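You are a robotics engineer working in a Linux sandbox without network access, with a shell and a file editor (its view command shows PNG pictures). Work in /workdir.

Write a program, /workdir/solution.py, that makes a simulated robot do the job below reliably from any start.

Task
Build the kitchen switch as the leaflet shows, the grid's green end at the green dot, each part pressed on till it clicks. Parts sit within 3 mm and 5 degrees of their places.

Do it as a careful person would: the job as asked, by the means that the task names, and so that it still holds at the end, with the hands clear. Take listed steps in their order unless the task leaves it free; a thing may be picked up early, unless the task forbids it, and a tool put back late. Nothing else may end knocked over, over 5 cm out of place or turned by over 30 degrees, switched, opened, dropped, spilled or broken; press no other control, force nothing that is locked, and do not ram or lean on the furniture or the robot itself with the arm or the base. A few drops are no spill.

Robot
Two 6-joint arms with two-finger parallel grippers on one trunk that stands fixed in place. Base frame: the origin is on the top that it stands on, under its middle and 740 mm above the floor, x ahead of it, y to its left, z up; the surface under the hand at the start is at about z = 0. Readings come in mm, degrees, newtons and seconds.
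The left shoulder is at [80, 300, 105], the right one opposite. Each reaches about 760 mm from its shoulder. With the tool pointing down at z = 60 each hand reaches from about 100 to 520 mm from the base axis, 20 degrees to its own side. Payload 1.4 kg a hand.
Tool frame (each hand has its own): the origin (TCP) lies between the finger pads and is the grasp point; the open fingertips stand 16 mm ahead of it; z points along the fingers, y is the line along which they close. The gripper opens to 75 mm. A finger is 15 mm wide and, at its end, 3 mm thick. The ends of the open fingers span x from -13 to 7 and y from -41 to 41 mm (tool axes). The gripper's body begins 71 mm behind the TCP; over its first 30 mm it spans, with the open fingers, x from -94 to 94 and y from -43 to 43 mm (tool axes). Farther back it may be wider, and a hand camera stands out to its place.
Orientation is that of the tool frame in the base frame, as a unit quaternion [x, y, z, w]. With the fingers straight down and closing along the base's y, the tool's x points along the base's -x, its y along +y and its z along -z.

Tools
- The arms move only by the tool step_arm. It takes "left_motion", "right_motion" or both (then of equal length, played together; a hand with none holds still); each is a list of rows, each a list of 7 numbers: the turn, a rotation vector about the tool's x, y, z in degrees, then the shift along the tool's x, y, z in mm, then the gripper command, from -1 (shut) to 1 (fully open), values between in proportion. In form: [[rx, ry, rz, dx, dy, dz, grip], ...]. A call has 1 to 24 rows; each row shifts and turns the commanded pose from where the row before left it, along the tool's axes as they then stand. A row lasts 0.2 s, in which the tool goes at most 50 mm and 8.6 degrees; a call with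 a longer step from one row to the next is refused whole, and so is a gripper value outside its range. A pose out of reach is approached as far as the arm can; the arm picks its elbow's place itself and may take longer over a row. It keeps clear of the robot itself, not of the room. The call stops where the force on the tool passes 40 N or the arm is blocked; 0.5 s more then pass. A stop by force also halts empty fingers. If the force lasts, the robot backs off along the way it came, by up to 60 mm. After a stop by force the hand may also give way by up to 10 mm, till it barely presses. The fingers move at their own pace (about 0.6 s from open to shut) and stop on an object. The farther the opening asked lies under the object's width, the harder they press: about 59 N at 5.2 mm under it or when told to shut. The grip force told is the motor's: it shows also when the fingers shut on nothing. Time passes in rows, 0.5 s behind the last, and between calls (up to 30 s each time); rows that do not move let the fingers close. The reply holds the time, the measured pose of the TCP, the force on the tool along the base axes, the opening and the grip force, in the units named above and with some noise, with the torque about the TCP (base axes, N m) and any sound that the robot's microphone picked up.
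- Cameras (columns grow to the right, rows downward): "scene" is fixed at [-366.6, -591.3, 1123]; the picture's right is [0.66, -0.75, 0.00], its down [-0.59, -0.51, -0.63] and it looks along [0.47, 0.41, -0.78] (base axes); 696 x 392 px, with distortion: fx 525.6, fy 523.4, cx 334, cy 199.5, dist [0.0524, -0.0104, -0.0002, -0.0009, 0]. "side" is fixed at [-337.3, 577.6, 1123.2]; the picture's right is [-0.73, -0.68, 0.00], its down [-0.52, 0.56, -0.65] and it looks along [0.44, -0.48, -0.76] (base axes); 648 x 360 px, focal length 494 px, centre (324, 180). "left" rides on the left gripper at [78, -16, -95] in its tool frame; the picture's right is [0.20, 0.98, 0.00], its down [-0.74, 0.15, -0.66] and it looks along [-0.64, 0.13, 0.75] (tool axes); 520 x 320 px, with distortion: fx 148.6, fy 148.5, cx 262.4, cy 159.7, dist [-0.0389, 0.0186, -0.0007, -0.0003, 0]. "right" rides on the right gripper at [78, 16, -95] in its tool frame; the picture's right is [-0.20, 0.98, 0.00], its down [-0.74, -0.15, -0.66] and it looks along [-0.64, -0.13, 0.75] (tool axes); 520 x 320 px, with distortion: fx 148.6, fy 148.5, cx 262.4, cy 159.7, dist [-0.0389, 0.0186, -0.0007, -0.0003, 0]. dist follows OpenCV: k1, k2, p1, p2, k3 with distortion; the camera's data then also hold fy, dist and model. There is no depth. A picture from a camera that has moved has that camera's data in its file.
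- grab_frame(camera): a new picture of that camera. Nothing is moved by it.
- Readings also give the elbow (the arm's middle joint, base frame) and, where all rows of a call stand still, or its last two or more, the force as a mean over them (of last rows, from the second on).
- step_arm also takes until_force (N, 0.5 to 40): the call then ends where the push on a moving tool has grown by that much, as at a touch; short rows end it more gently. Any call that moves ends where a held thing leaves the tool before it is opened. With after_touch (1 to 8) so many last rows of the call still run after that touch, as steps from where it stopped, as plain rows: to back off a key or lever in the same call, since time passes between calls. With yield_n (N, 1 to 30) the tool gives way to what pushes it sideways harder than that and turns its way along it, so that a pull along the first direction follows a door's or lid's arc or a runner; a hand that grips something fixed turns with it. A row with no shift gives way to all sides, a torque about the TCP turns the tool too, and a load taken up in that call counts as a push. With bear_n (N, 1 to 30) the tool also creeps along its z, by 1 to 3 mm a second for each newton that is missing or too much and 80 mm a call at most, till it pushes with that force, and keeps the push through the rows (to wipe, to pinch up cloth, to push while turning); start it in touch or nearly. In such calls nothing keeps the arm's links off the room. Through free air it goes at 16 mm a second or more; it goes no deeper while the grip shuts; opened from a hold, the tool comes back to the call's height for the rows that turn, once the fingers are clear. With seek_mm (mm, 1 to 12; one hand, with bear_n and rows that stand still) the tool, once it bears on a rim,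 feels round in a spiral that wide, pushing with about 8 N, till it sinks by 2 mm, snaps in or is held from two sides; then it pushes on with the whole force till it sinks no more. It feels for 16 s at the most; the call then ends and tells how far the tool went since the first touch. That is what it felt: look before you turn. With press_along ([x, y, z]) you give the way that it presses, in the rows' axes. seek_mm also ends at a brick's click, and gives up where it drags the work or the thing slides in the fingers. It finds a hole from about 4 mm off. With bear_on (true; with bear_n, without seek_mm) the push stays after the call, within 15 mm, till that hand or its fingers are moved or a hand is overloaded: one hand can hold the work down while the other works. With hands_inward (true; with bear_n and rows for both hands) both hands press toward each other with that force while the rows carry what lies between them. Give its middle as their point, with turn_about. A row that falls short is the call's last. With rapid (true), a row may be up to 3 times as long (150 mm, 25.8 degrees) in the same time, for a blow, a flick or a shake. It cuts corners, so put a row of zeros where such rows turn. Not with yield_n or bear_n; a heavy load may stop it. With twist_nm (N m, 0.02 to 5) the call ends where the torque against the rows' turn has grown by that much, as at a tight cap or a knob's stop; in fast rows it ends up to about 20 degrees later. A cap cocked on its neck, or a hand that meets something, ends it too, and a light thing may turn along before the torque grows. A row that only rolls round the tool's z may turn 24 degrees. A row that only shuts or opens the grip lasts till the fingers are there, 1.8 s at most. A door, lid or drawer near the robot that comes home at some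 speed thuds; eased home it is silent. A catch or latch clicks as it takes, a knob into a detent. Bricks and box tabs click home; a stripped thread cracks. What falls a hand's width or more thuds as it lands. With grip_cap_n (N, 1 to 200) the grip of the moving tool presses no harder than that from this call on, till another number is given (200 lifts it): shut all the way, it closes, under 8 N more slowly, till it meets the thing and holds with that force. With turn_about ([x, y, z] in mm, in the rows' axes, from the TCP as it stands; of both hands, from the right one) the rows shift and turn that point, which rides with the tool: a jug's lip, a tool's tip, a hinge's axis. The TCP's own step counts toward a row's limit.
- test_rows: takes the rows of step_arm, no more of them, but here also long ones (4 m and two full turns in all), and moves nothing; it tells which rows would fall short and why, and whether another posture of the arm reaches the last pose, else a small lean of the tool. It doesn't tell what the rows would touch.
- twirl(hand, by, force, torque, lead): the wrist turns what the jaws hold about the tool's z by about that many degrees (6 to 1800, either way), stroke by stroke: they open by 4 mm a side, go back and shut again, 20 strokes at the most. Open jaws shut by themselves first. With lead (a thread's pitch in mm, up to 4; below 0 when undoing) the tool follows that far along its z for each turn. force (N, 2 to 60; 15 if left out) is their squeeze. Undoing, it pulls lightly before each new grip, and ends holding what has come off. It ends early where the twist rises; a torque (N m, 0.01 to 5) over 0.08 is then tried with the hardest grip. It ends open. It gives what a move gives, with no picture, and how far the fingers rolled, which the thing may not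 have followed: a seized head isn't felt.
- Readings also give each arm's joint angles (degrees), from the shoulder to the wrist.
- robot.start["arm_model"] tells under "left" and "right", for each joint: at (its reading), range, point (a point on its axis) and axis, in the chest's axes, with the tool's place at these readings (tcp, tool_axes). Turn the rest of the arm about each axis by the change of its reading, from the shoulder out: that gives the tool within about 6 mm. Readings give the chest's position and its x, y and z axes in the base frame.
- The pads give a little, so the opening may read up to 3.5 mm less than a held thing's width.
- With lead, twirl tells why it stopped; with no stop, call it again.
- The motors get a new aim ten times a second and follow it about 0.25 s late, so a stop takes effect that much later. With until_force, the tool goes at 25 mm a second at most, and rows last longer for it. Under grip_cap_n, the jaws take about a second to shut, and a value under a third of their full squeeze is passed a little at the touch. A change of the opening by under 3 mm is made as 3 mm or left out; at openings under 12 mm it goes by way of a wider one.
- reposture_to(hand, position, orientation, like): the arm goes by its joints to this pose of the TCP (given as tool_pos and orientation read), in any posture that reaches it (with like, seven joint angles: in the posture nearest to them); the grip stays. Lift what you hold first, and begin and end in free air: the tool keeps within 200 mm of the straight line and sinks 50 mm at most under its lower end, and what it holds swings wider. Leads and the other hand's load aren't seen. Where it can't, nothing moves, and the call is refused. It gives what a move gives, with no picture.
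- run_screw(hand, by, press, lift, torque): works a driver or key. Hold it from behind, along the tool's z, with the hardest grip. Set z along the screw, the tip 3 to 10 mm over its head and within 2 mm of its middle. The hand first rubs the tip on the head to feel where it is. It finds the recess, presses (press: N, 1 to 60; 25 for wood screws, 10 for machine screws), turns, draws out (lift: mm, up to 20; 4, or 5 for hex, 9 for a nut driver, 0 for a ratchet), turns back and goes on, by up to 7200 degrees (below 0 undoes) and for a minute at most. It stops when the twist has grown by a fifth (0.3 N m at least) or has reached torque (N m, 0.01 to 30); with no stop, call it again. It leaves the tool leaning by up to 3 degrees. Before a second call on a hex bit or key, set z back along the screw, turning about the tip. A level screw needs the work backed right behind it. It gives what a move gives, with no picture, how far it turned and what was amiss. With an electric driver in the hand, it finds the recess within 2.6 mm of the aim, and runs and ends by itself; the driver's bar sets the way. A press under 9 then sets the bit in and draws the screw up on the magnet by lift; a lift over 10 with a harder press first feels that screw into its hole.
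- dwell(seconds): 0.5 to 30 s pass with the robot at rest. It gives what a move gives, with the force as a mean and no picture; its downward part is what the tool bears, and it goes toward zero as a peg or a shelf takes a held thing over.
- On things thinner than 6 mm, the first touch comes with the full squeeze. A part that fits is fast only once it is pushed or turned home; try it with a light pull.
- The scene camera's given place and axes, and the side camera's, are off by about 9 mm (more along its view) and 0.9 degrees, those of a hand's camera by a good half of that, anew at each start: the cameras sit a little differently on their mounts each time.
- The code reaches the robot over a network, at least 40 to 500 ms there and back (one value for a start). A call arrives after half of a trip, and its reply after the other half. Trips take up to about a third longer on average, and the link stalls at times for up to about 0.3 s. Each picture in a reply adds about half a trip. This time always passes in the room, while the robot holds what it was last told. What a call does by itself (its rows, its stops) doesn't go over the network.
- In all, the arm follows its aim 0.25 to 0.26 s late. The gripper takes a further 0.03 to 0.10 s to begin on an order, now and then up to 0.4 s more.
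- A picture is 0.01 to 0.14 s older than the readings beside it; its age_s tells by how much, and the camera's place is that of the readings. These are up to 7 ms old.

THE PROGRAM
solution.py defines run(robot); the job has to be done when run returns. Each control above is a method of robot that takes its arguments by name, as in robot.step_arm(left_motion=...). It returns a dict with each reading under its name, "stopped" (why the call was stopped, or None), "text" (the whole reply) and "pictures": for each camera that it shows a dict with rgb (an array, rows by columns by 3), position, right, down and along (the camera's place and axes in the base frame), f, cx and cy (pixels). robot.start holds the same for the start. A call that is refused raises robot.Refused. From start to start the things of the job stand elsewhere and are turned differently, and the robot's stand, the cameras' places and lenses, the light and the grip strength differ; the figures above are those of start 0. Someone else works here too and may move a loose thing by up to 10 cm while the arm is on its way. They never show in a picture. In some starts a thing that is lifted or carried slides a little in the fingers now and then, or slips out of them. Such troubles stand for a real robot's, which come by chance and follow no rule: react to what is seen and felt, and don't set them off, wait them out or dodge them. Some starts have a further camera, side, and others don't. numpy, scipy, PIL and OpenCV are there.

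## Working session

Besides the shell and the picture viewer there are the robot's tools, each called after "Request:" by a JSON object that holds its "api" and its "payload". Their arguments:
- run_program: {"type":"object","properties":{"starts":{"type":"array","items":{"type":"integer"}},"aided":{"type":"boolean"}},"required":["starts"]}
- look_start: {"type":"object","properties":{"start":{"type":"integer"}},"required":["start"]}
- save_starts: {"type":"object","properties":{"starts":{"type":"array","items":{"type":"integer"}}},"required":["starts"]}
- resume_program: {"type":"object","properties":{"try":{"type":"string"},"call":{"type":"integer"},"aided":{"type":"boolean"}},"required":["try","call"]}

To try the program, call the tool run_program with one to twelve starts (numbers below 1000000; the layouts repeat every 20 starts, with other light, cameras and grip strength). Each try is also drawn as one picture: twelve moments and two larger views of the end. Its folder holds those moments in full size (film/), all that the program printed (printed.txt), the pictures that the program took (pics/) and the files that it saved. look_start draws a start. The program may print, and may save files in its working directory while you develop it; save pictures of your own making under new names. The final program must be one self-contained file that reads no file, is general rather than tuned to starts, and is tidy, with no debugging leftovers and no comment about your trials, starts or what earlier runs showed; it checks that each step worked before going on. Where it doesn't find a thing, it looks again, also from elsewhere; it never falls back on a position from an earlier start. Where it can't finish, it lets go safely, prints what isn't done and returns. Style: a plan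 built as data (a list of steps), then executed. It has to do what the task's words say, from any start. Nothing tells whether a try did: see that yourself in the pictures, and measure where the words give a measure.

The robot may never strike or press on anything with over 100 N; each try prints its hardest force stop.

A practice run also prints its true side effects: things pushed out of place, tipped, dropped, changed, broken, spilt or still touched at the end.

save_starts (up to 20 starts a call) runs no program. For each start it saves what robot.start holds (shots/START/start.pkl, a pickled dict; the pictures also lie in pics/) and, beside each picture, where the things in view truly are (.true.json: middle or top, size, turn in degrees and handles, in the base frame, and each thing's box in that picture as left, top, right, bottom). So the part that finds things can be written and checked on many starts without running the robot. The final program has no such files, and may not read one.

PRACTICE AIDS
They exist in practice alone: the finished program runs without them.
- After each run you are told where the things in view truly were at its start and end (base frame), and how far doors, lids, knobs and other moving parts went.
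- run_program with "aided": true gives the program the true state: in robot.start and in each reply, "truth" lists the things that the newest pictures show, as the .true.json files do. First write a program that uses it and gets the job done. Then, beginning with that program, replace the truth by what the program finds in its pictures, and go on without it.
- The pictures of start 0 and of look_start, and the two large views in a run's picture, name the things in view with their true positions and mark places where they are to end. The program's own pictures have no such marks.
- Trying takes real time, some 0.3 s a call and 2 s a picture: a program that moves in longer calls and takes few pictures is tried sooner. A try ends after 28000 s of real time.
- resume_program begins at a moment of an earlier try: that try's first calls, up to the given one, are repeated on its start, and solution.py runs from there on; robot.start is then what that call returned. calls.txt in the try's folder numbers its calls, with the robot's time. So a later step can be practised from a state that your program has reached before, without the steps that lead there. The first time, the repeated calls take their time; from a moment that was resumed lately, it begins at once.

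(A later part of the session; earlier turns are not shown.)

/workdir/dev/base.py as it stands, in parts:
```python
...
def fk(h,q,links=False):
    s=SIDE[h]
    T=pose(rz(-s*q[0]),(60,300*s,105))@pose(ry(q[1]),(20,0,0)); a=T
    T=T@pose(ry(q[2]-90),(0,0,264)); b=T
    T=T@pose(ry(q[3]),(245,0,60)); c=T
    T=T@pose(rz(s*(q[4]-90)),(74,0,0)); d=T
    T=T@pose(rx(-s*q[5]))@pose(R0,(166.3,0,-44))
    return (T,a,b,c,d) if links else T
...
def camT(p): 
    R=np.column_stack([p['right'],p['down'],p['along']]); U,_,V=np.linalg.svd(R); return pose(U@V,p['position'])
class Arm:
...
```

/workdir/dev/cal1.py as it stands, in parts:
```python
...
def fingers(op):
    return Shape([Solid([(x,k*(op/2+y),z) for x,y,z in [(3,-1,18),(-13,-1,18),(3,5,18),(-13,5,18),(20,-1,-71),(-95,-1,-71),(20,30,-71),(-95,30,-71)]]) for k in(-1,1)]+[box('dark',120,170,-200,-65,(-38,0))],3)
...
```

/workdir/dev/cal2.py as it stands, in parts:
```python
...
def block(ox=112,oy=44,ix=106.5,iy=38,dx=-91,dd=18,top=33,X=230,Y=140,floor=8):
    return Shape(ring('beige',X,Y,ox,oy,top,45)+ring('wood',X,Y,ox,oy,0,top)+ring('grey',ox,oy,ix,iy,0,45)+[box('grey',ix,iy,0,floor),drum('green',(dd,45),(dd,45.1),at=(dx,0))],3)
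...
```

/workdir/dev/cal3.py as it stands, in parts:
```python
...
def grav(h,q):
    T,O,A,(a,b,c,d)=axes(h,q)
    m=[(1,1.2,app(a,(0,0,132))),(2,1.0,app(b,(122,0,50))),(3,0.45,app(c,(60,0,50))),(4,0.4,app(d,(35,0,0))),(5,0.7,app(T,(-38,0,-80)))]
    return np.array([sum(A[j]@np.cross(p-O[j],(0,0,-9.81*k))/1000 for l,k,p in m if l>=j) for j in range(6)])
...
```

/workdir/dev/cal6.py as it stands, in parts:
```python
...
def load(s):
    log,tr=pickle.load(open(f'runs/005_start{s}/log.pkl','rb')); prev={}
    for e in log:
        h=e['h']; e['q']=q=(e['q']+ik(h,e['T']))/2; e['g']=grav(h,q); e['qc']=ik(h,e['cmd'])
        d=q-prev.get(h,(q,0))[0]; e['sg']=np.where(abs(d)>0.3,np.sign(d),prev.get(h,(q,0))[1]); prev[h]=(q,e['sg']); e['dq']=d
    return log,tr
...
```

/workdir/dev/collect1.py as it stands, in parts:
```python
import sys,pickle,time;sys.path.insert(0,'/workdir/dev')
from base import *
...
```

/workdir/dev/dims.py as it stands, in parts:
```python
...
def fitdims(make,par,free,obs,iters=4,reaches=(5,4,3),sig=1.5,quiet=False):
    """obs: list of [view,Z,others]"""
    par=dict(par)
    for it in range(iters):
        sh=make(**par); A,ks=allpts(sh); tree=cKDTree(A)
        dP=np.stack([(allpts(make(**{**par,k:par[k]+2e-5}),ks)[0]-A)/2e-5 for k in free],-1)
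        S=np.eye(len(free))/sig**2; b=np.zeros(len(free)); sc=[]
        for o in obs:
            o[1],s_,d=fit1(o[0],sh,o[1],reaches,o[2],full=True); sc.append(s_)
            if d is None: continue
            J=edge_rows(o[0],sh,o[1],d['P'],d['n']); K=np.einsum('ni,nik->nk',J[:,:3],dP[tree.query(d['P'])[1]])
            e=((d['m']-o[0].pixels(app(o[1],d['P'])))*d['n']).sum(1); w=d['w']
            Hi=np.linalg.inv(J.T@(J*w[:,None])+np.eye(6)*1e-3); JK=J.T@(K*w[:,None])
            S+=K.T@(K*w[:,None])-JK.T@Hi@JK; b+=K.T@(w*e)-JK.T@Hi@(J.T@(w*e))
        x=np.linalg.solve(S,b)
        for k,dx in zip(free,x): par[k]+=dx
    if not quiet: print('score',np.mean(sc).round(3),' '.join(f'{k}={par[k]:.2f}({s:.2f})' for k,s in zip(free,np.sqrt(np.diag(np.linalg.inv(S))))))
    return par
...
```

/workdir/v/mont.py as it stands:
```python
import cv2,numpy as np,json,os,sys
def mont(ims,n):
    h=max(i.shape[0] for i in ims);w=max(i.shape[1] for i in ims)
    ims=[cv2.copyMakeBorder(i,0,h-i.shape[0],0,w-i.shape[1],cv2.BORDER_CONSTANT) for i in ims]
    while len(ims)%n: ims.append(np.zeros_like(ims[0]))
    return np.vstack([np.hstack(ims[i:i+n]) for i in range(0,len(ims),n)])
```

View /workdir/v/a.png

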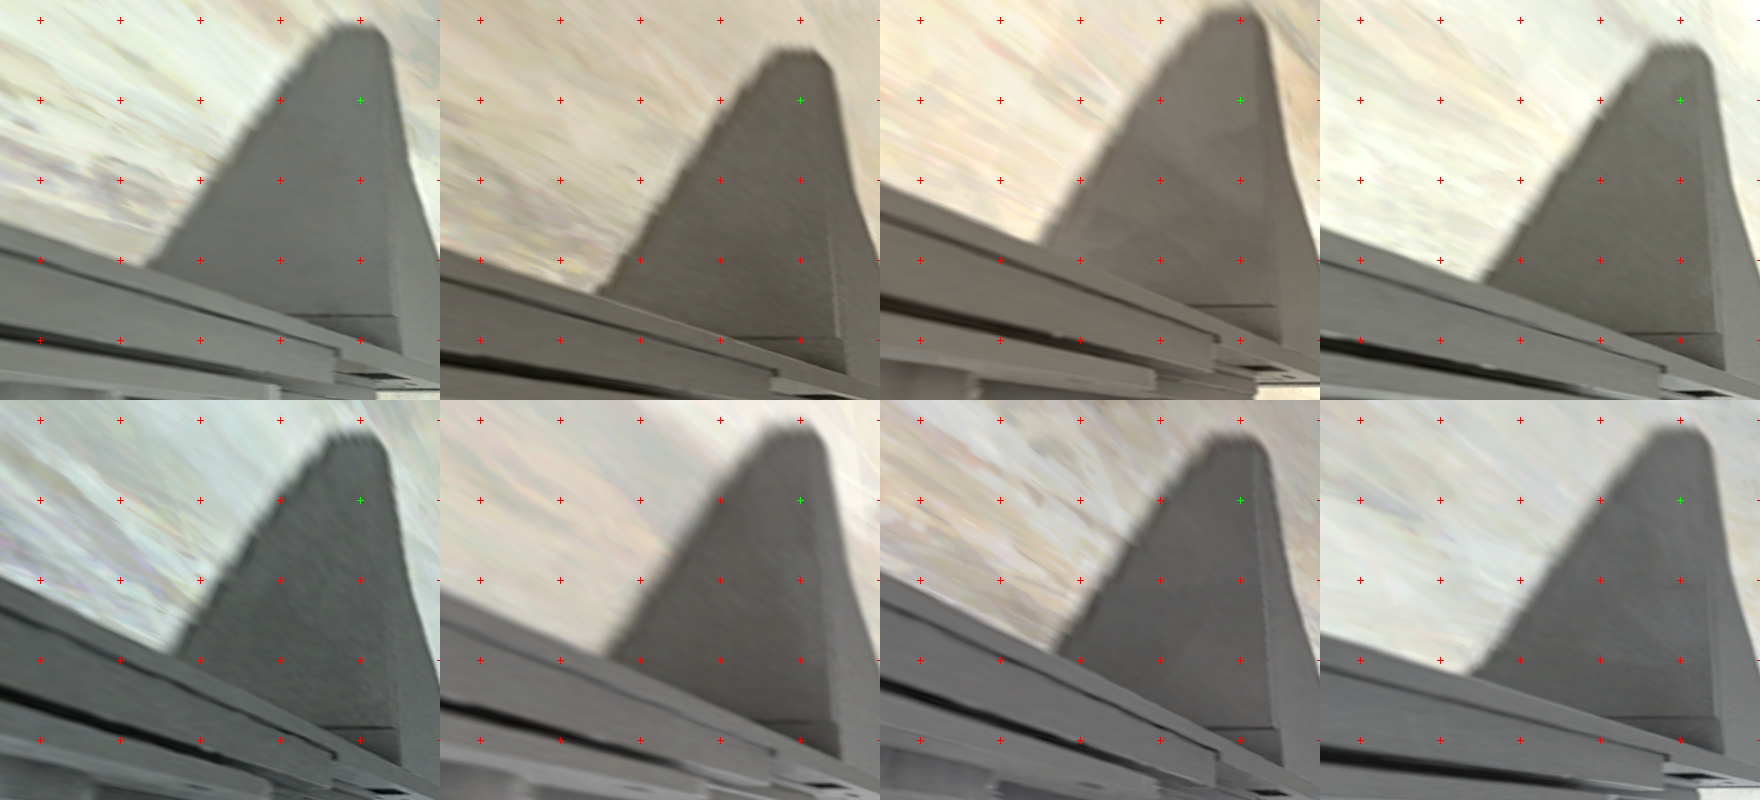

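```bash
mkdir -p /workdir/src; cd /workdir/src; cat > s1_geo.py <<'E'
"""Builds the kitchen switch of the leaflet on its mounting block.

Each arm first calibrates itself on the block and on its own fingers. Things are found by
fitting solid models to the edges in the hand cameras' pictures. Every part is then carried
to its place in one or more planned grasps, set in by eye and pressed till it clicks.
Lengths are in mm, angles in degrees, poses are 4 x 4 matrices.
"""
import itertools
from functools import cached_property, lru_cache

import cv2
import numpy as np
from scipy.spatial import ConvexHull

# ------------------------------------------------------------------------------- geometry

UP = np.array([0.0, 0.0, 1.0])
DOWNWARD = np.diag([-1.0, 1.0, -1.0, 1.0])


def unit(v):
    return np.asarray(v, float) / np.linalg.norm(v)


def shift(x, y, z):
    pose = np.eye(4)
    pose[:3, 3] = x, y, z
    return pose


def turn(x, y, z):
    """The pose that turns by a rotation vector."""
    pose = np.eye(4)
    pose[:3, :3] = cv2.Rodrigues(np.radians([float(x), y, z]))[0]
    return pose


def inv(pose):
    out = np.eye(4)
    out[:3, :3] = pose[:3, :3].T
    out[:3, 3] = -pose[:3, 3] @ pose[:3, :3]
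    return out


def apply(pose, points):
    return np.asarray(points, float) @ pose[:3, :3].T + pose[:3, 3]


def twist(x, about=(0, 0, 0)):
    """The pose that shifts a point by x[:3] and turns about it by x[3:]."""
    pose = turn(*x[3:])
    pose[:3, 3] = x[:3] + np.asarray(about) - pose[:3, :3] @ about
    return pose


def untwist(pose, about=(0, 0, 0)):
    r = pose[:3, :3]
    sine = np.array([r[2, 1] - r[1, 2], r[0, 2] - r[2, 0], r[1, 0] - r[0, 1]]) / 2
    angle = np.arctan2(np.linalg.norm(sine), (np.trace(r) - 1) / 2)
    vector = sine / np.sinc(angle / np.pi) if angle < 3 else cv2.Rodrigues(r)[0].ravel()
    return np.concatenate([apply(pose, about) - about, np.degrees(vector)])


def apart(a, b, about=(0, 0, 0)):
    """Distance and angle between two poses."""
    x = untwist(inv(a) @ b, about)
    return np.linalg.norm(x[:3]), np.linalg.norm(x[3:])


def bearing(v):
    return np.degrees(np.arctan2(v[1], v[0]))


def angle_between(a, b):
    return np.degrees(np.arccos(np.clip(unit(a) @ unit(b), -1, 1)))


def spread(*sigmas):
    """The information matrix of independent errors."""
    return np.diag(1 / np.square(np.array(sigmas, float)))


# ----------------------------------------------------------------------------- kinematics

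SIDES = {"left": 1, "right": -1}
JOINT_LOW = np.array([-148.0, -88, 2, -88, 2, -118])
JOINT_HIGH = np.array([173.0, 118, 175, 88, 178, 118])
UPPER_ARM, FOREARM, WRIST = 264.0, (245.0, 0.0, 60.0), 74.0
HAND = shift(166.3, 0, -44) @ turn(0, 90, 0)
LINK_MASSES = ((0.0, (0, 0, 0)), (1.2, (0, 0, 132)), (1.0, (122, 0, 50)),
               (0.45, (60, 0, 50)), (0.4, (35, 0, 0)), (0.7, (86, 0, -6)))


def shoulder(side):
    return np.array([60.0, 300.0 * side, 105.0])


def joint_axes(side):
    return np.array([(0, 0, -side), (0, 1, 0), (0, 1, 0), (0, 1, 0), (0, 0, side), (-side, 0, 0)])


def links(side, q):
    """The frames of the six links."""
    origins = (shoulder(side), (20, 0, 0), (0, 0, UPPER_ARM), FOREARM, (WRIST, 0, 0), (0, 0, 0))
    frames = [np.eye(4)]
    for origin, axis, angle in zip(origins, joint_axes(side), q - np.array([0, 0, 90, 0, 90, 0])):
        step = turn(*axis * angle)
        step[:3, 3] = origin
        frames.append(frames[-1] @ step)
    return np.array(frames[1:])


def forward(side, q):
    return links(side, q)[-1] @ HAND


def inverse(side, tool):
    """The joint angles for a tool pose; NaN where it is out of reach."""
    hand = tool @ inv(HAND)
    wrist = hand[:3, 3] - shoulder(side)
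    swing = bearing(wrist)
    r = (turn(0, 0, -swing) @ hand)[:3, :3]
    pitch, yaw = np.arctan2(-r[2, 0], r[0, 0]), np.arcsin(np.clip(r[1, 0], -1, 1))
    out = np.hypot(*wrist[:2]) - 20 - WRIST * np.cos(pitch)
    up = wrist[2] + WRIST * np.sin(pitch)
    span = np.hypot(out, up)
    cosine = (UPPER_ARM ** 2 + span ** 2 - np.dot(FOREARM, FOREARM)) / (2 * UPPER_ARM * span)
    if abs(cosine) > 1:
        return np.full(6, np.nan)
    lift = np.arctan2(out, up) - np.arccos(cosine)
    fore = (np.arctan2(UPPER_ARM * np.cos(lift) - up, out - UPPER_ARM * np.sin(lift))
            + np.arctan2(FOREARM[2], FOREARM[0]))
    roll = np.arctan2(-r[1, 2], r[1, 1])
    return np.degrees([-side * np.radians(swing), lift, fore - lift + np.pi / 2, pitch - fore,
                       np.pi / 2 + side * yaw, -side * roll])


def joint_room(q):
    """How far the nearest joint is from its limit."""
    return np.nan_to_num(np.minimum(q - JOINT_LOW, JOINT_HIGH - q).min(), nan=-99)


def world_axes(side, frames):
    return np.einsum("nij,nj->ni", frames[:, :3, :3], joint_axes(side))


def gravity_torques(side, q):
    frames = links(side, q)
    masses = np.array([mass for mass, _ in LINK_MASSES])
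    centres = np.array([apply(frame, at) for frame, (_, at) in zip(frames, LINK_MASSES)])
    levers = [masses[j:] @ (centres[j:] - frames[j, :3, 3]) for j in range(6)]
    return (world_axes(side, frames) * np.cross(levers, -0.00981 * UP)).sum(1)
E
cd /workdir; cat > dev/t4.py <<'E'
import sys;sys.path[:0]=['dev','src']
import base,s1_geo as g,numpy as np,time
from cal3 import grav
r=np.random.default_rng(0)
for h,s in g.SIDES.items():
  for i in range(3):
    q=np.array([0,20,80,40,90,0])+r.uniform(-40,40,6)
    print(abs(base.fk(h,q)-g.forward(s,q)).max(),abs(g.inverse(s,g.forward(s,q))-q).max(),grav(h,q)-g.gravity_torques(s,q))
t=time.time()
for i in range(1000): g.forward(1,q)
print(time.time()-t);t=time.time();T=g.forward(1,q)
for i in range(1000): g.inverse(1,T)
print(time.time()-t, g.untwist(g.twist(np.array([1,2,3,100,20,30.]),(5,6,7)),(5,6,7)))
E
python3 dev/t4.py
```

```text
5.684341886080802e-14 4.263256414560601e-14 [0. 0. 0. 0. 0. 0.]
5.684341886080802e-14 1.4210854715202004e-14 [ 0. -0. -0. -0. -0. -0.]
5.684341886080802e-14 2.3092638912203256e-14 [ 0.  0.  0.  0. -0.  0.]
5.684341886080802e-14 2.842170943040401e-14 [ 0.  0.  0.  0.  0. -0.]
8.526512829121202e-14 1.4210854715202004e-14 [ 0. -0. -0. -0. -0. -0.]
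1.1368683772161603e-13 2.1316282072803006e-14 [ 0.  0.  0.  0. -0.  0.]
0.07223010063171387
0.03415632247924805 [  1.   2.   3. 100.  20.  30.]
```

```bash
cd /workdir/src; cat > s2_solid.py <<'E'
from s1_geo import *  # DEV


# --------------------------------------------------------------------------- solid models

class Solid:
    """A convex piece of one colour."""

    def __init__(self, paint, points):
        points = np.asarray(points, float)
        hull = ConvexHull(points)
        _, first = np.unique(hull.equations.round(4) + 0.0, axis=0, return_index=True)
        self.paint, self.planes, self.corners = paint, hull.equations[first], points[hull.vertices]

    def placed(self, pose):
        return Solid(self.paint, apply(pose, self.corners))

    def edges(self):
        """Both ends of each edge and the normals of the faces that meet in it."""
        on = np.abs(self.corners @ self.planes[:, :3].T + self.planes[:, 3]) < 1e-3
        for i, j in zip(*np.nonzero(np.triu(on.astype(int) @ on.T >= 2, 1))):
            first, second = self.planes[on[i] & on[j]][:2, :3]
            yield self.corners[i], self.corners[j], first, second


def loft(paint, *levels, at=(0, 0)):
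    """A piece with a rectangle (length, width, height) at each level."""
    return Solid(paint, [(at[0] + a * x / 2, at[1] + b * y / 2, z)
                         for x, y, z in levels for a in (-1, 1) for b in (-1, 1)])


def box(paint, x, y, low, high, at=(0, 0)):
    return loft(paint, (x, y, low), (x, y, high), at=at)


def drum(paint, *levels, at=(0, 0), sides=20):
    """A round piece with a (diameter, height) at each level."""
    angles = np.arange(sides) * 2 * np.pi / sides
    return Solid(paint, [(at[0] + d / 2 * np.cos(a), at[1] + d / 2 * np.sin(a), z)
                         for d, z in levels for a in angles])


def ring(paint, outer, inner, low, high):
    """Four walls round a rectangular opening."""
    (x, y), (u, v) = outer, inner
    return ([box(paint, x, (y - v) / 2, low, high, (0, k * (y + v) / 4)) for k in (-1, 1)]
            + [box(paint, (x - u) / 2, v, low, high, (k * (x + u) / 4, 0)) for k in (-1, 1)])


class Shape:
    """A thing made of convex pieces; its edges are sampled every `step` mm."""

    def __init__(self, solids, step):
        self.solids, self.step = solids, step
        self.paints = np.array([solid.paint for solid in solids])
        self.planes = np.vstack([solid.planes for solid in solids]).astype(np.float32)
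        self.first = np.cumsum([0] + [len(solid.planes) for solid in solids[:-1]])
        self.corners = np.vstack([solid.corners for solid in solids])
        self.size = np.ptp(self.corners, axis=0)
        self.middle = self.corners.min(0) + self.size / 2
        self.radius = np.linalg.norm(self.corners - self.middle, axis=1).max()

    def heights(self, points):
        return np.asarray(points, np.float32) @ self.planes[:, :3].T + self.planes[:, 3]

    def gaps(self, points):
        """The distance of each point from each piece (never too large; below zero inside)."""
        return np.maximum.reduceat(self.heights(points), self.first, axis=-1)

    def crossings(self, start, end):
        """How far along each line it enters each piece; infinite where it doesn't."""
        a, b = self.heights(start) + 0.04, self.heights(end) + 0.04
        t = a / np.where(np.abs(a - b) < 1e-6, 1e-6, a - b)
        enter = np.maximum.reduceat(np.where(a > 0, np.where(b > 0, 2, t), 0), self.first, axis=-1)
        leave = np.minimum.reduceat(np.where(b > 0, t, 1), self.first, axis=-1)
        return np.where(enter < leave, enter, np.inf)

    def hides(self, points, eye):
        return np.isfinite(self.crossings(points, eye)).any(-1)

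    @cached_property
    def lines(self):
        """Points on the edges: place, direction, both normals, roundness and weight."""
        rows = []
        for solid in self.solids:
            for a, b, first, second in solid.edges():
                length = np.linalg.norm(b - a)
                count = max(1, round(length / self.step))
                rows += [[*(a + (b - a) * t), *(b - a) / length, *first, *second, length / count]
                         for t in (np.arange(count) + 0.5) / count if length > 0.5]
        *vectors, length = np.split(np.array(rows), [3, 6, 9, 12], axis=1)
        place, along, first, second = vectors
        angles = np.radians(np.arange(7, 360, 15))[:, None, None]
        gaps = self.gaps(place + 0.3 * (first * np.cos(angles) + np.cross(along, first) * np.sin(angles)))
        around = np.where(gaps.min(-1) < 1e-4, self.paints[gaps.argmin(-1)], "").T
        filled = (around != "").mean(1)
        two_tone = np.array([len(set(paints) - {""}) > 1 for paints in around])
        rounded = (first * second).sum(1) > 0.93
        _, once = np.unique((place * 2 + 0.137).round(), axis=0, return_index=True)
        keep = (filled < 1) & (two_tone | rounded | (filled != 0.5)) & np.isin(np.arange(len(place)), once)
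        weight = length[:, 0] * np.where(two_tone | (filled <= 0.5), 1, 0.4)
        return [column[keep] for column in (place, along, first, second, rounded, weight)]

    def outline(self, eye):
        """Place, direction and weight of the edge points that can be seen from the eye."""
        place, along, first, second, rounded, weight = self.lines
        sight = eye - place
        seen = ~rounded | ((sight * first).sum(1) * (sight * second).sum(1) < 0)
        seen[seen] = ~self.hides(place[seen], eye)
        return place[seen], along[seen], weight[seen]
E
cat > s4_view.py <<'E'
from s3_models import *  # DEV


# ------------------------------------------------------------------------------- pictures

ZOOM = 2
VIEW_SLACK = spread(0.5, 0.5, 0.5, 0.2, 0.2, 0.2)
WIDE, NEAR, FINE = (24, 16, 12, 8, 6, 4, 3), (10, 8, 6, 4, 3, 3), (4, 3, 3)


@lru_cache(maxsize=8)
def lens_maps(fx, fy, cx, cy, dist, width, height):
    lens = np.array([[fx, 0, cx - 0.5], [0, fy, cy - 0.5], [0, 0, 1]])
    ideal = np.array([[fx * ZOOM, 0, cx * ZOOM - 0.5], [0, fx * ZOOM, cy * ZOOM - 0.5], [0, 0, 1]])
    return cv2.initUndistortRectifyMap(lens, np.array(dist), None, ideal, (width * ZOOM, height * ZOOM), cv2.CV_32FC1)


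class View:
    """An enlarged picture without distortion, its camera's pose and what blocks its sight."""

    def __init__(self, picture, pose, blinds=()):
        height, width = picture["rgb"].shape[:2]
        maps = lens_maps(picture["f"], picture.get("fy", picture["f"]), picture["cx"], picture["cy"],
                         tuple(picture.get("dist", [0.0] * 5)), width, height)
        self.image = cv2.remap(picture["rgb"], *maps, cv2.INTER_CUBIC, borderMode=cv2.BORDER_REPLICATE)
        self.focal = picture["f"] * ZOOM
        self.centre = np.array([picture["cx"], picture["cy"]]) * ZOOM - 0.5
        self.pose, self.blinds = pose, list(blinds)

    def pixels(self, points):
        """Where points, given in the camera's frame, lie in the picture."""
        return points[..., :2] / np.maximum(points[..., 2:], 1) * self.focal + self.centre

    def colours(self, pixels):
        pixels = pixels.astype(np.float32)
        return cv2.remap(self.image, pixels, None, cv2.INTER_LINEAR, borderMode=cv2.BORDER_REPLICATE).astype(np.float32)

    def shows(self, points, others=()):
        """Which points, given in the camera's frame, are in the picture and not hidden."""
        pixels = self.pixels(points)
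        seen = (points[:, 2] > 15) & ((pixels > 6) & (pixels < np.array(self.image.shape[1::-1]) - 6)).all(1)
        for shape, pose in self.blinds + [(shape, inv(self.pose) @ pose) for shape, pose in others]:
            back = inv(pose)
            rays, middle = points[seen], apply(pose, shape.middle)
            foot = np.clip(rays @ middle / (rays ** 2).sum(1), 0, 1)
            near = np.flatnonzero(seen)[np.linalg.norm(rays * foot[:, None] - middle, axis=1) < shape.radius]
            seen[near] = ~shape.hides(apply(back, points[near]), back[:3, 3])
        return seen

    def edges(self, pixels, normals, reach):
        """Offsets and strengths of the picture's edges along each normal."""
        offsets = np.arange(-reach - 2.0, reach + 3)
        across = pixels[:, None] + normals[:, None] * offsets[:, None]
        along = normals[:, None, ::-1] * (1, -1)
        profile = sum(self.colours(across + along * k) for k in (-3, -1, 1, 3)) / 4
        slope = np.linalg.norm(profile[:, 2:] - profile[:, :-2], axis=2) / np.sqrt(profile[:, 1:-1].mean(2) + 15)
        a, b, c = slope[:, :-2], slope[:, 1:-1], slope[:, 2:]
        peak = (b > a) & (b >= c)
        return offsets[2:-2] + peak * 0.5 * (a - c) / np.minimum(a - 2 * b + c, -1e-6), peak * b ** 2 / (b ** 2 + 1)


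class Match:
    """The edges that one view shows near the outline of a shape at a pose."""

    def __init__(self, view, shape, pose, reach, others=()):
        self.shape, self.pose = shape, pose
        local = inv(view.pose) @ pose
        place, along, weight = shape.outline(inv(local)[:3, 3])
        points = apply(local, place)
        seen = view.shows(points, others)
        self.share = weight[seen].sum() / max(weight.sum(), 1e-9)
        self.place, points = place[seen], points[seen]
        pixels = view.pixels(points)
        tangent = (view.pixels(points + along[seen] @ local[:3, :3].T * 0.1) - pixels) * 10
        length = np.linalg.norm(tangent, axis=1) + 1e-9
        normals = tangent[:, ::-1] * (-1, 1) / length[:, None]
        self.weight = weight[seen] * length / ZOOM
        self.offsets, self.strengths = view.edges(pixels, normals, reach) if seen.any() else np.zeros((2, 0, 1))
        depth = points[:, 2:]
        slope = np.column_stack([normals, -(normals * points[:, :2]).sum(1) / depth[:, 0]]) * view.focal / depth
        slope = slope @ local[:3, :3]
        self.slopes = np.hstack([slope, np.radians(np.cross(self.place - shape.middle, slope))])
        self.score = 0.0

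    def pull(self, pose, sigma, slack):
        """Information and gradient toward the best pose, where the view may be off by its slack."""
        asked = own = untwist(inv(self.pose) @ pose, self.shape.middle)
        for _ in range(2):
            fits = self.strengths * np.exp(-0.5 * ((self.offsets - (self.slopes @ own)[:, None]) / sigma) ** 2)
            total = fits.sum(1)
            self.misses = (fits * self.offsets).sum(1) / (total + 1e-9)
            self.trust = self.weight * total / (total + 0.15) / (4 * sigma ** 2)
            self.information = self.slopes.T @ (self.slopes * self.trust[:, None])
            doubt = np.linalg.inv(self.information + slack)
            own = doubt @ (self.slopes.T @ (self.trust * self.misses) + slack @ asked)
        self.score = self.weight @ fits.max(1) / (self.weight.sum() + 1e-9)
        return slack - slack @ doubt @ slack, slack @ (own - asked)


def sigmas(reach):
    return reach * np.array([0.5, 0.35, 0.25])


class Fit:
    """The pose near a first guess at which a shape's edges agree best with some views."""

    def __init__(self, shape, guess, views, trust, reaches=NEAR, others=(), centre=None, slack=VIEW_SLACK):
        pose, centre = guess, guess if centre is None else centre
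        for reach in reaches:
            self.matches = [Match(view, shape, pose, reach, others) for view in views]
            for sigma in sigmas(reach):
                pulls = [match.pull(pose, sigma, slack) for match in self.matches]
                self.information = sum(information for information, _ in pulls)
                gradient = sum(gradient for _, gradient in pulls) - trust @ untwist(inv(centre) @ pose, shape.middle)
                pose = pose @ twist(np.linalg.solve(self.information + trust, gradient), shape.middle)
        self.pose = pose
        lengths = np.array([match.weight.sum() for match in self.matches])
        self.score = lengths @ [match.score for match in self.matches] / (lengths.sum() + 20)
E
cat > s3_models.py <<'E'
from s2_solid import *  # DEV
E
cd /workdir; cat > dev/dbg.py <<'E'
import sys,pickle,time;sys.path[:0]=['/workdir/src','/workdir/v','/workdir/dev']
from s4_view import *
from mont import mont
from scipy.spatial import cKDTree
from scipy.spatial.transform import Rotation as Rot
np.set_printoptions(precision=2,suppress=True,linewidth=170)
COL=[(0,255,0),(255,0,255),(0,255,255),(255,255,0),(0,128,255)]
def draw(view,items,crop=True,zoom=2,gamma=0.8,pad=25,others=(),size=None,text=None,cropn=99):
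    im=(255*(view.image/255)**gamma).astype(np.uint8)[...,::-1]; U=[]
    for sh,T in items:
        L=inv(view.pose)@T; C=apply(L,sh.outline(inv(L)[:3,3])[0]); U.append(view.pixels(C[view.shows(C,others)]))
    A=np.vstack(U[:cropn]) if U else []; S=np.array(im.shape[1::-1])
    lo,hi=(np.maximum(A.min(0)-pad,0).astype(int),np.minimum(A.max(0)+pad,S).astype(int)) if crop and len(A) else (np.zeros(2,int),S)
    if size: zoom=size/(hi-lo).max()
    im=cv2.resize(im[lo[1]:hi[1],lo[0]:hi[0]],None,fx=zoom,fy=zoom,interpolation=cv2.INTER_CUBIC)
    for u,col in zip(U,itertools.cycle(COL)):
        for p in (u-lo+.5)*zoom-.5: cv2.circle(im,(int(p[0]*8),int(p[1]*8)),6,col,-1,cv2.LINE_AA,3)
    if text: cv2.putText(im,text,(3,12),0,.45,(0,0,255),1)
    return im
def allpts(sh,ks=None):
    out=[];kk=[];i=0
    for p in sh.solids:
        for a,b,_,_ in p.edges():
            k=max(1,int(round(np.linalg.norm(b-a)/sh.step))) if ks is None else ks[i]; i+=1
            kk.append(k); out+= [a+(b-a)*t for t in (np.arange(k)+.5)/k]
    return np.array(out),kk
def dshape(make,par,free):
    """per-edge-point derivative wrt dims (matched by nearest point so that hull ordering does not matter)"""
    sh=make(**par); A,ks=allpts(sh); tree=cKDTree(A); D=[]
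    for k in free:
        s2=make(**{**par,k:par[k]+1e-5}); d=[]
        for p,p2 in zip(sh.solids,s2.solids):
            mv=p2.corners[cKDTree(p2.corners).query(p.corners)[1]]-p.corners; t=cKDTree(p.corners)
            for a,b,_,_ in p.edges():
                n=max(1,int(round(np.linalg.norm(b-a)/sh.step))); da,db=mv[t.query(a)[1]],mv[t.query(b)[1]]
                d+=[da+(db-da)*u for u in (np.arange(n)+.5)/n]
        D.append(np.array(d)/1e-5)
    D=np.stack(D,-1)
    return sh,lambda m:np.einsum('ni,nik->nk',m.slopes[:,:3],D[tree.query(m.place)[1]])
def ortho(view,T,o,u,v,w,h,res=5):
    a,b=np.meshgrid(np.arange(-w/2,w/2,1/res),np.arange(h/2,-h/2,-1/res))
    P=np.asarray(o)+a[...,None]*np.asarray(u)+b[...,None]*np.asarray(v)
    return view.colours(view.pixels(apply(inv(view.pose)@T,P)))
def camT(p):
    R=np.column_stack([p['right'],p['down'],p['along']]); U,_,V=np.linalg.svd(R); T=shift(*p['position']); T[:3,:3]=U@V; return T
E
cat > dev/fing.py <<'E'
from dbg import *
def finger(z0=16,z1=13,z2=-14,z3=-54,z4=-70,m0=-6,m1=-11,m2=-31,m3=-60,c0=2.5,c1=4,c2=7.5,c3=10,c4=11,t0=1.5,t1=2.5,t2=8,t3=27,t4=30,op=75,only=(-1,1)):
    L=[(z0,m0,c0,t0),(z1,m1,c1,t1),(z2,m2,c2,t2),(z3,m3,c3,t3),(z4,m3,c4,t4)]
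    return Shape([Solid('dark',[(x,k*(op/2+y),z) for z,m,c,t in p for x in(m,c) for y in(0,t)]) for k in only for p in zip(L,L[1:])],2)
def rail(op,side):
    return Shape([box('dark',100,170,-200,-66,(-42,0)),box('dark',26,150,-200,-63,(3,0))],9)
if __name__=='__main__':
  med=pickle.load(open('dev/fmed.pkl','rb')); obs={}
  for s in (0,8,12,17):
    log,tr=pickle.load(open(f'runs/005_start{s}/log.pkl','rb'))
    for h in SIDES:
        E=[e for e in log if e['h']==h and e['tag']=='open']
        V=[(View(e['p'],np.eye(4)),[75.1,48.8,30.0,15,0,75.1][i]) for i,e in enumerate(E)]; V[-1][0].image=med[s,h][0].astype(np.float32).clip(0,255).round().astype(np.uint8)
        if s==0: print([e['open'] for e in E])
        obs[s,h]=[inv(med[s,h][1]),V,inv(E[0]['X'])]
  ims=[]
  for k,o in obs.items():
    v,op=o[1][-1]; v.blinds=[]; f=Fit(finger(),o[0],[v],spread(5,5,5,.5,.5,.5),NEAR); print(k,f.score,inv(f.pose)[:3,3]); o[0]=f.pose
    if k[0] in (0,17): ims+=[draw(o[1][j][0],[(finger(op=o[1][j][1]),f.pose),(rail(0,0),f.pose)],cropn=1,zoom=1.5) for j in (5,2)]
  cv2.imwrite('v/a.png',mont(ims,2)); pickle.dump(obs,open('dev/fobs.pkl','wb'))
E
python3 dev/fing.py
```

```text
[75.1, 49.0, 29.9, 15.1, 0.0, 75.1]
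[75.1, 49.0, 29.9, 15.1, 0.0, 75.1]
(0, 'left') 0.20273360421315798 [ 79.95 -19.8  -86.76]
(0, 'right') 0.14872570220967668 [ 79.58  12.09 -92.35]
(8, 'left') 0.20940239562851654 [ 71.5  -12.41 -86.64]
(8, 'right') 0.21889007203037164 [ 75.75  15.11 -92.62]
(12, 'left') 0.21614089244282536 [ 74.04 -15.19 -97.05]
(12, 'right') 0.17672664182693457 [ 78.33  15.83 -95.74]
(17, 'left') 0.21719225486127477 [  79.81  -18.81 -100.5 ]
(17, 'right') 0.14155478680846523 [ 69.04  16.79 -82.13]
```

View /workdir/v/a.png

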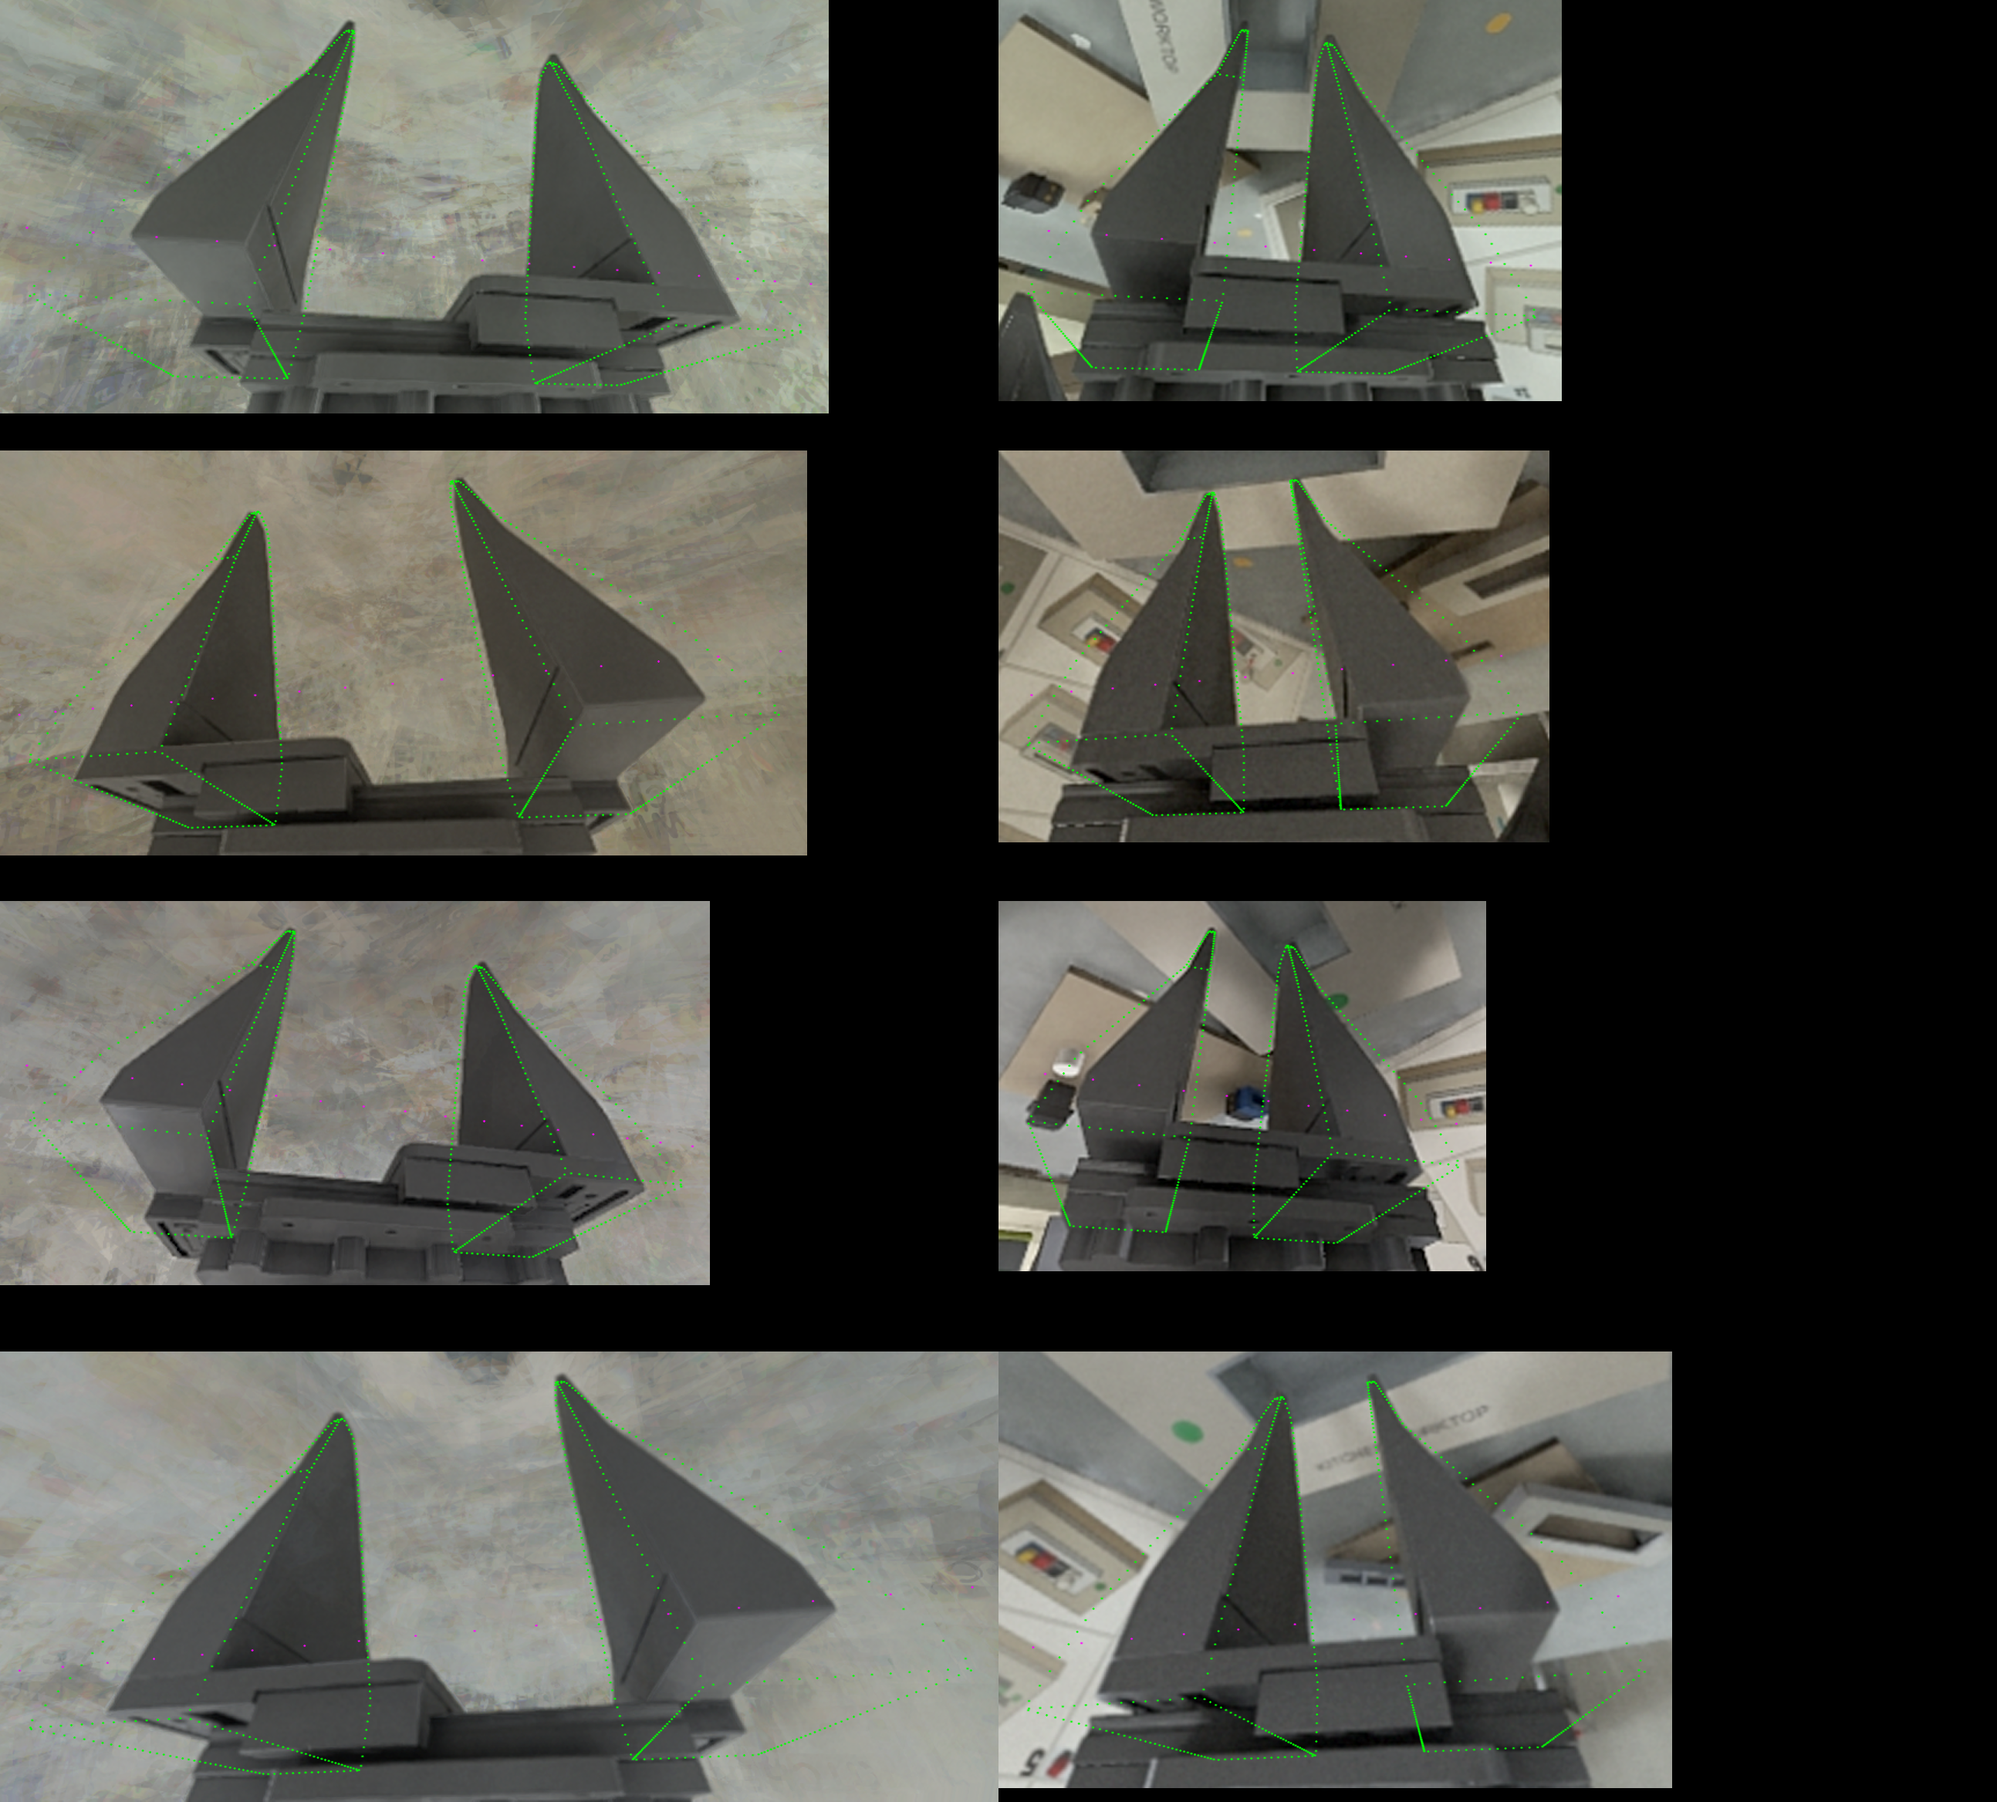

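```bash
cd /workdir; cat > dev/fing2.py <<'E'
from dbg import *
from fing import finger
obs=pickle.load(open('dev/fobs.pkl','rb'))
par=dict(z0=17,z1=13,z2=-16,z3=-54,z4=-68,m0=-6,m1=-11,m2=-31,m3=-60,c0=2.5,c1=4,c2=7.5,c3=10,c4=11,t0=1.5,t1=2.5,t2=7,t3=19,t4=20)
free='z0 z1 z2 z3 m0 m1 m2 m3 c0 c1 c2 c3 t0 t1 t2 t3 t4'.split()
def cut(sh):
    P,D=sh.lines[:2]; k=(P[:,2]>-63)&((P[:,0]>-5)|(P[:,2]>-36))&((abs(D[:,2])>.3)|(P[:,2]>15)); sh.lines=[a[k] for a in sh.lines]; return sh
P0={k:o[0].copy() for k,o in obs.items()}
for it,reach in enumerate((14,12,10,8,6,6,4,4,3,3,3,3)):
    SH={}
    for op in (75.1,48.8,30.0,15):
        sh,K=dshape(lambda **p:finger(op=op,**p),par,free); SH[op]=(cut(sh),K)
    S=np.eye(len(free))/2**2; b=np.zeros(len(free)); sc=[];keep={}
    for k,o in obs.items():
        W=spread(3,3,3,.4,.4,.4); mid=SH[75.1][0].middle
        H=W.copy(); g=-W@untwist(inv(P0[k])@o[0],mid); JK=0
        for v,op in o[1]:
            if op not in SH: continue
            m=Match(v,SH[op][0],o[0],reach); m.pull(o[0],reach*.33,np.eye(6)*1e6); K=SH[op][1](m); w=m.trust; J=m.slopes; sc.append(m.score)
            H+=m.information; g+=J.T@(w*m.misses); JK=JK+J.T@(K*w[:,None]); S+=K.T@(K*w[:,None]); b+=K.T@(w*m.misses)
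        Hi=np.linalg.inv(H); S-=JK.T@Hi@JK; b-=JK.T@Hi@g; keep[k]=(Hi,g,JK)
    x=np.linalg.solve(S,b)
    for k,dx in zip(free,x): par[k]+=dx
    for k,(Hi,g,JK) in keep.items(): obs[k][0]=obs[k][0]@twist(Hi@(g-JK@x),mid)
print(np.mean(sc),' '.join(f'{k}={par[k]:.2f}({s:.2f})' for k,s in zip(free,np.sqrt(np.diag(np.linalg.inv(S))))))
ims=[]
for k,o in obs.items():
    print(k,inv(o[0])[:3,3],inv(P0[k])[:3,3],untwist(inv(o[0])@o[2])[3:])
    if k in ((0,'left'),(17,'right')): ims+=[draw(o[1][j][0],[(SH[o[1][j][1]][0],o[0])],zoom=2,pad=10) for j in (5,2)]
cv2.imwrite('v/a.png',mont(ims,2)); pickle.dump(({k:o[0] for k,o in obs.items()},par),open('dev/fing2.pkl','wb'))
E
python3 dev/fing2.py
```

```text
0.4768488731890529 z0=15.15(1.38) z1=9.30(1.08) z2=-13.52(0.76) z3=-52.51(0.73) m0=-6.15(1.61) m1=-12.77(0.76) m2=-29.02(0.30) m3=-53.27(0.41) c0=2.15(0.38) c1=2.68(0.28) c2=4.32(0.23) c3=7.38(0.20) t0=3.10(0.33) t1=3.93(0.14) t2=6.85(0.08) t3=19.61(0.05) t4=17.59(0.13)
(0, 'left') [ 76.86 -20.35 -90.11] [ 79.95 -19.8  -86.76] [ 0.05  0.86 -0.94]
(0, 'right') [ 76.65  13.18 -89.1 ] [ 79.58  12.09 -92.35] [0.11 1.29 0.6 ]
(8, 'left') [ 68.57 -11.87 -91.1 ] [ 71.5  -12.41 -86.64] [1.22 0.13 0.12]
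(8, 'right') [ 71.95  14.31 -91.34] [ 75.75  15.11 -92.62] [-1.43  1.55 -0.59]
(12, 'left') [ 71.62 -14.87 -96.91] [ 74.04 -15.19 -97.05] [ 0.05 -0.09 -0.84]
(12, 'right') [ 75.49  16.88 -94.58] [ 78.33  15.83 -95.74] [0.25 0.29 0.73]
(17, 'left') [  76.59  -16.03 -101.86] [  79.81  -18.81 -100.5 ] [1.01 0.63 0.25]
(17, 'right') [ 66.88  17.04 -83.92] [ 69.04  16.79 -82.13] [-0.81  0.03  0.2 ]
```

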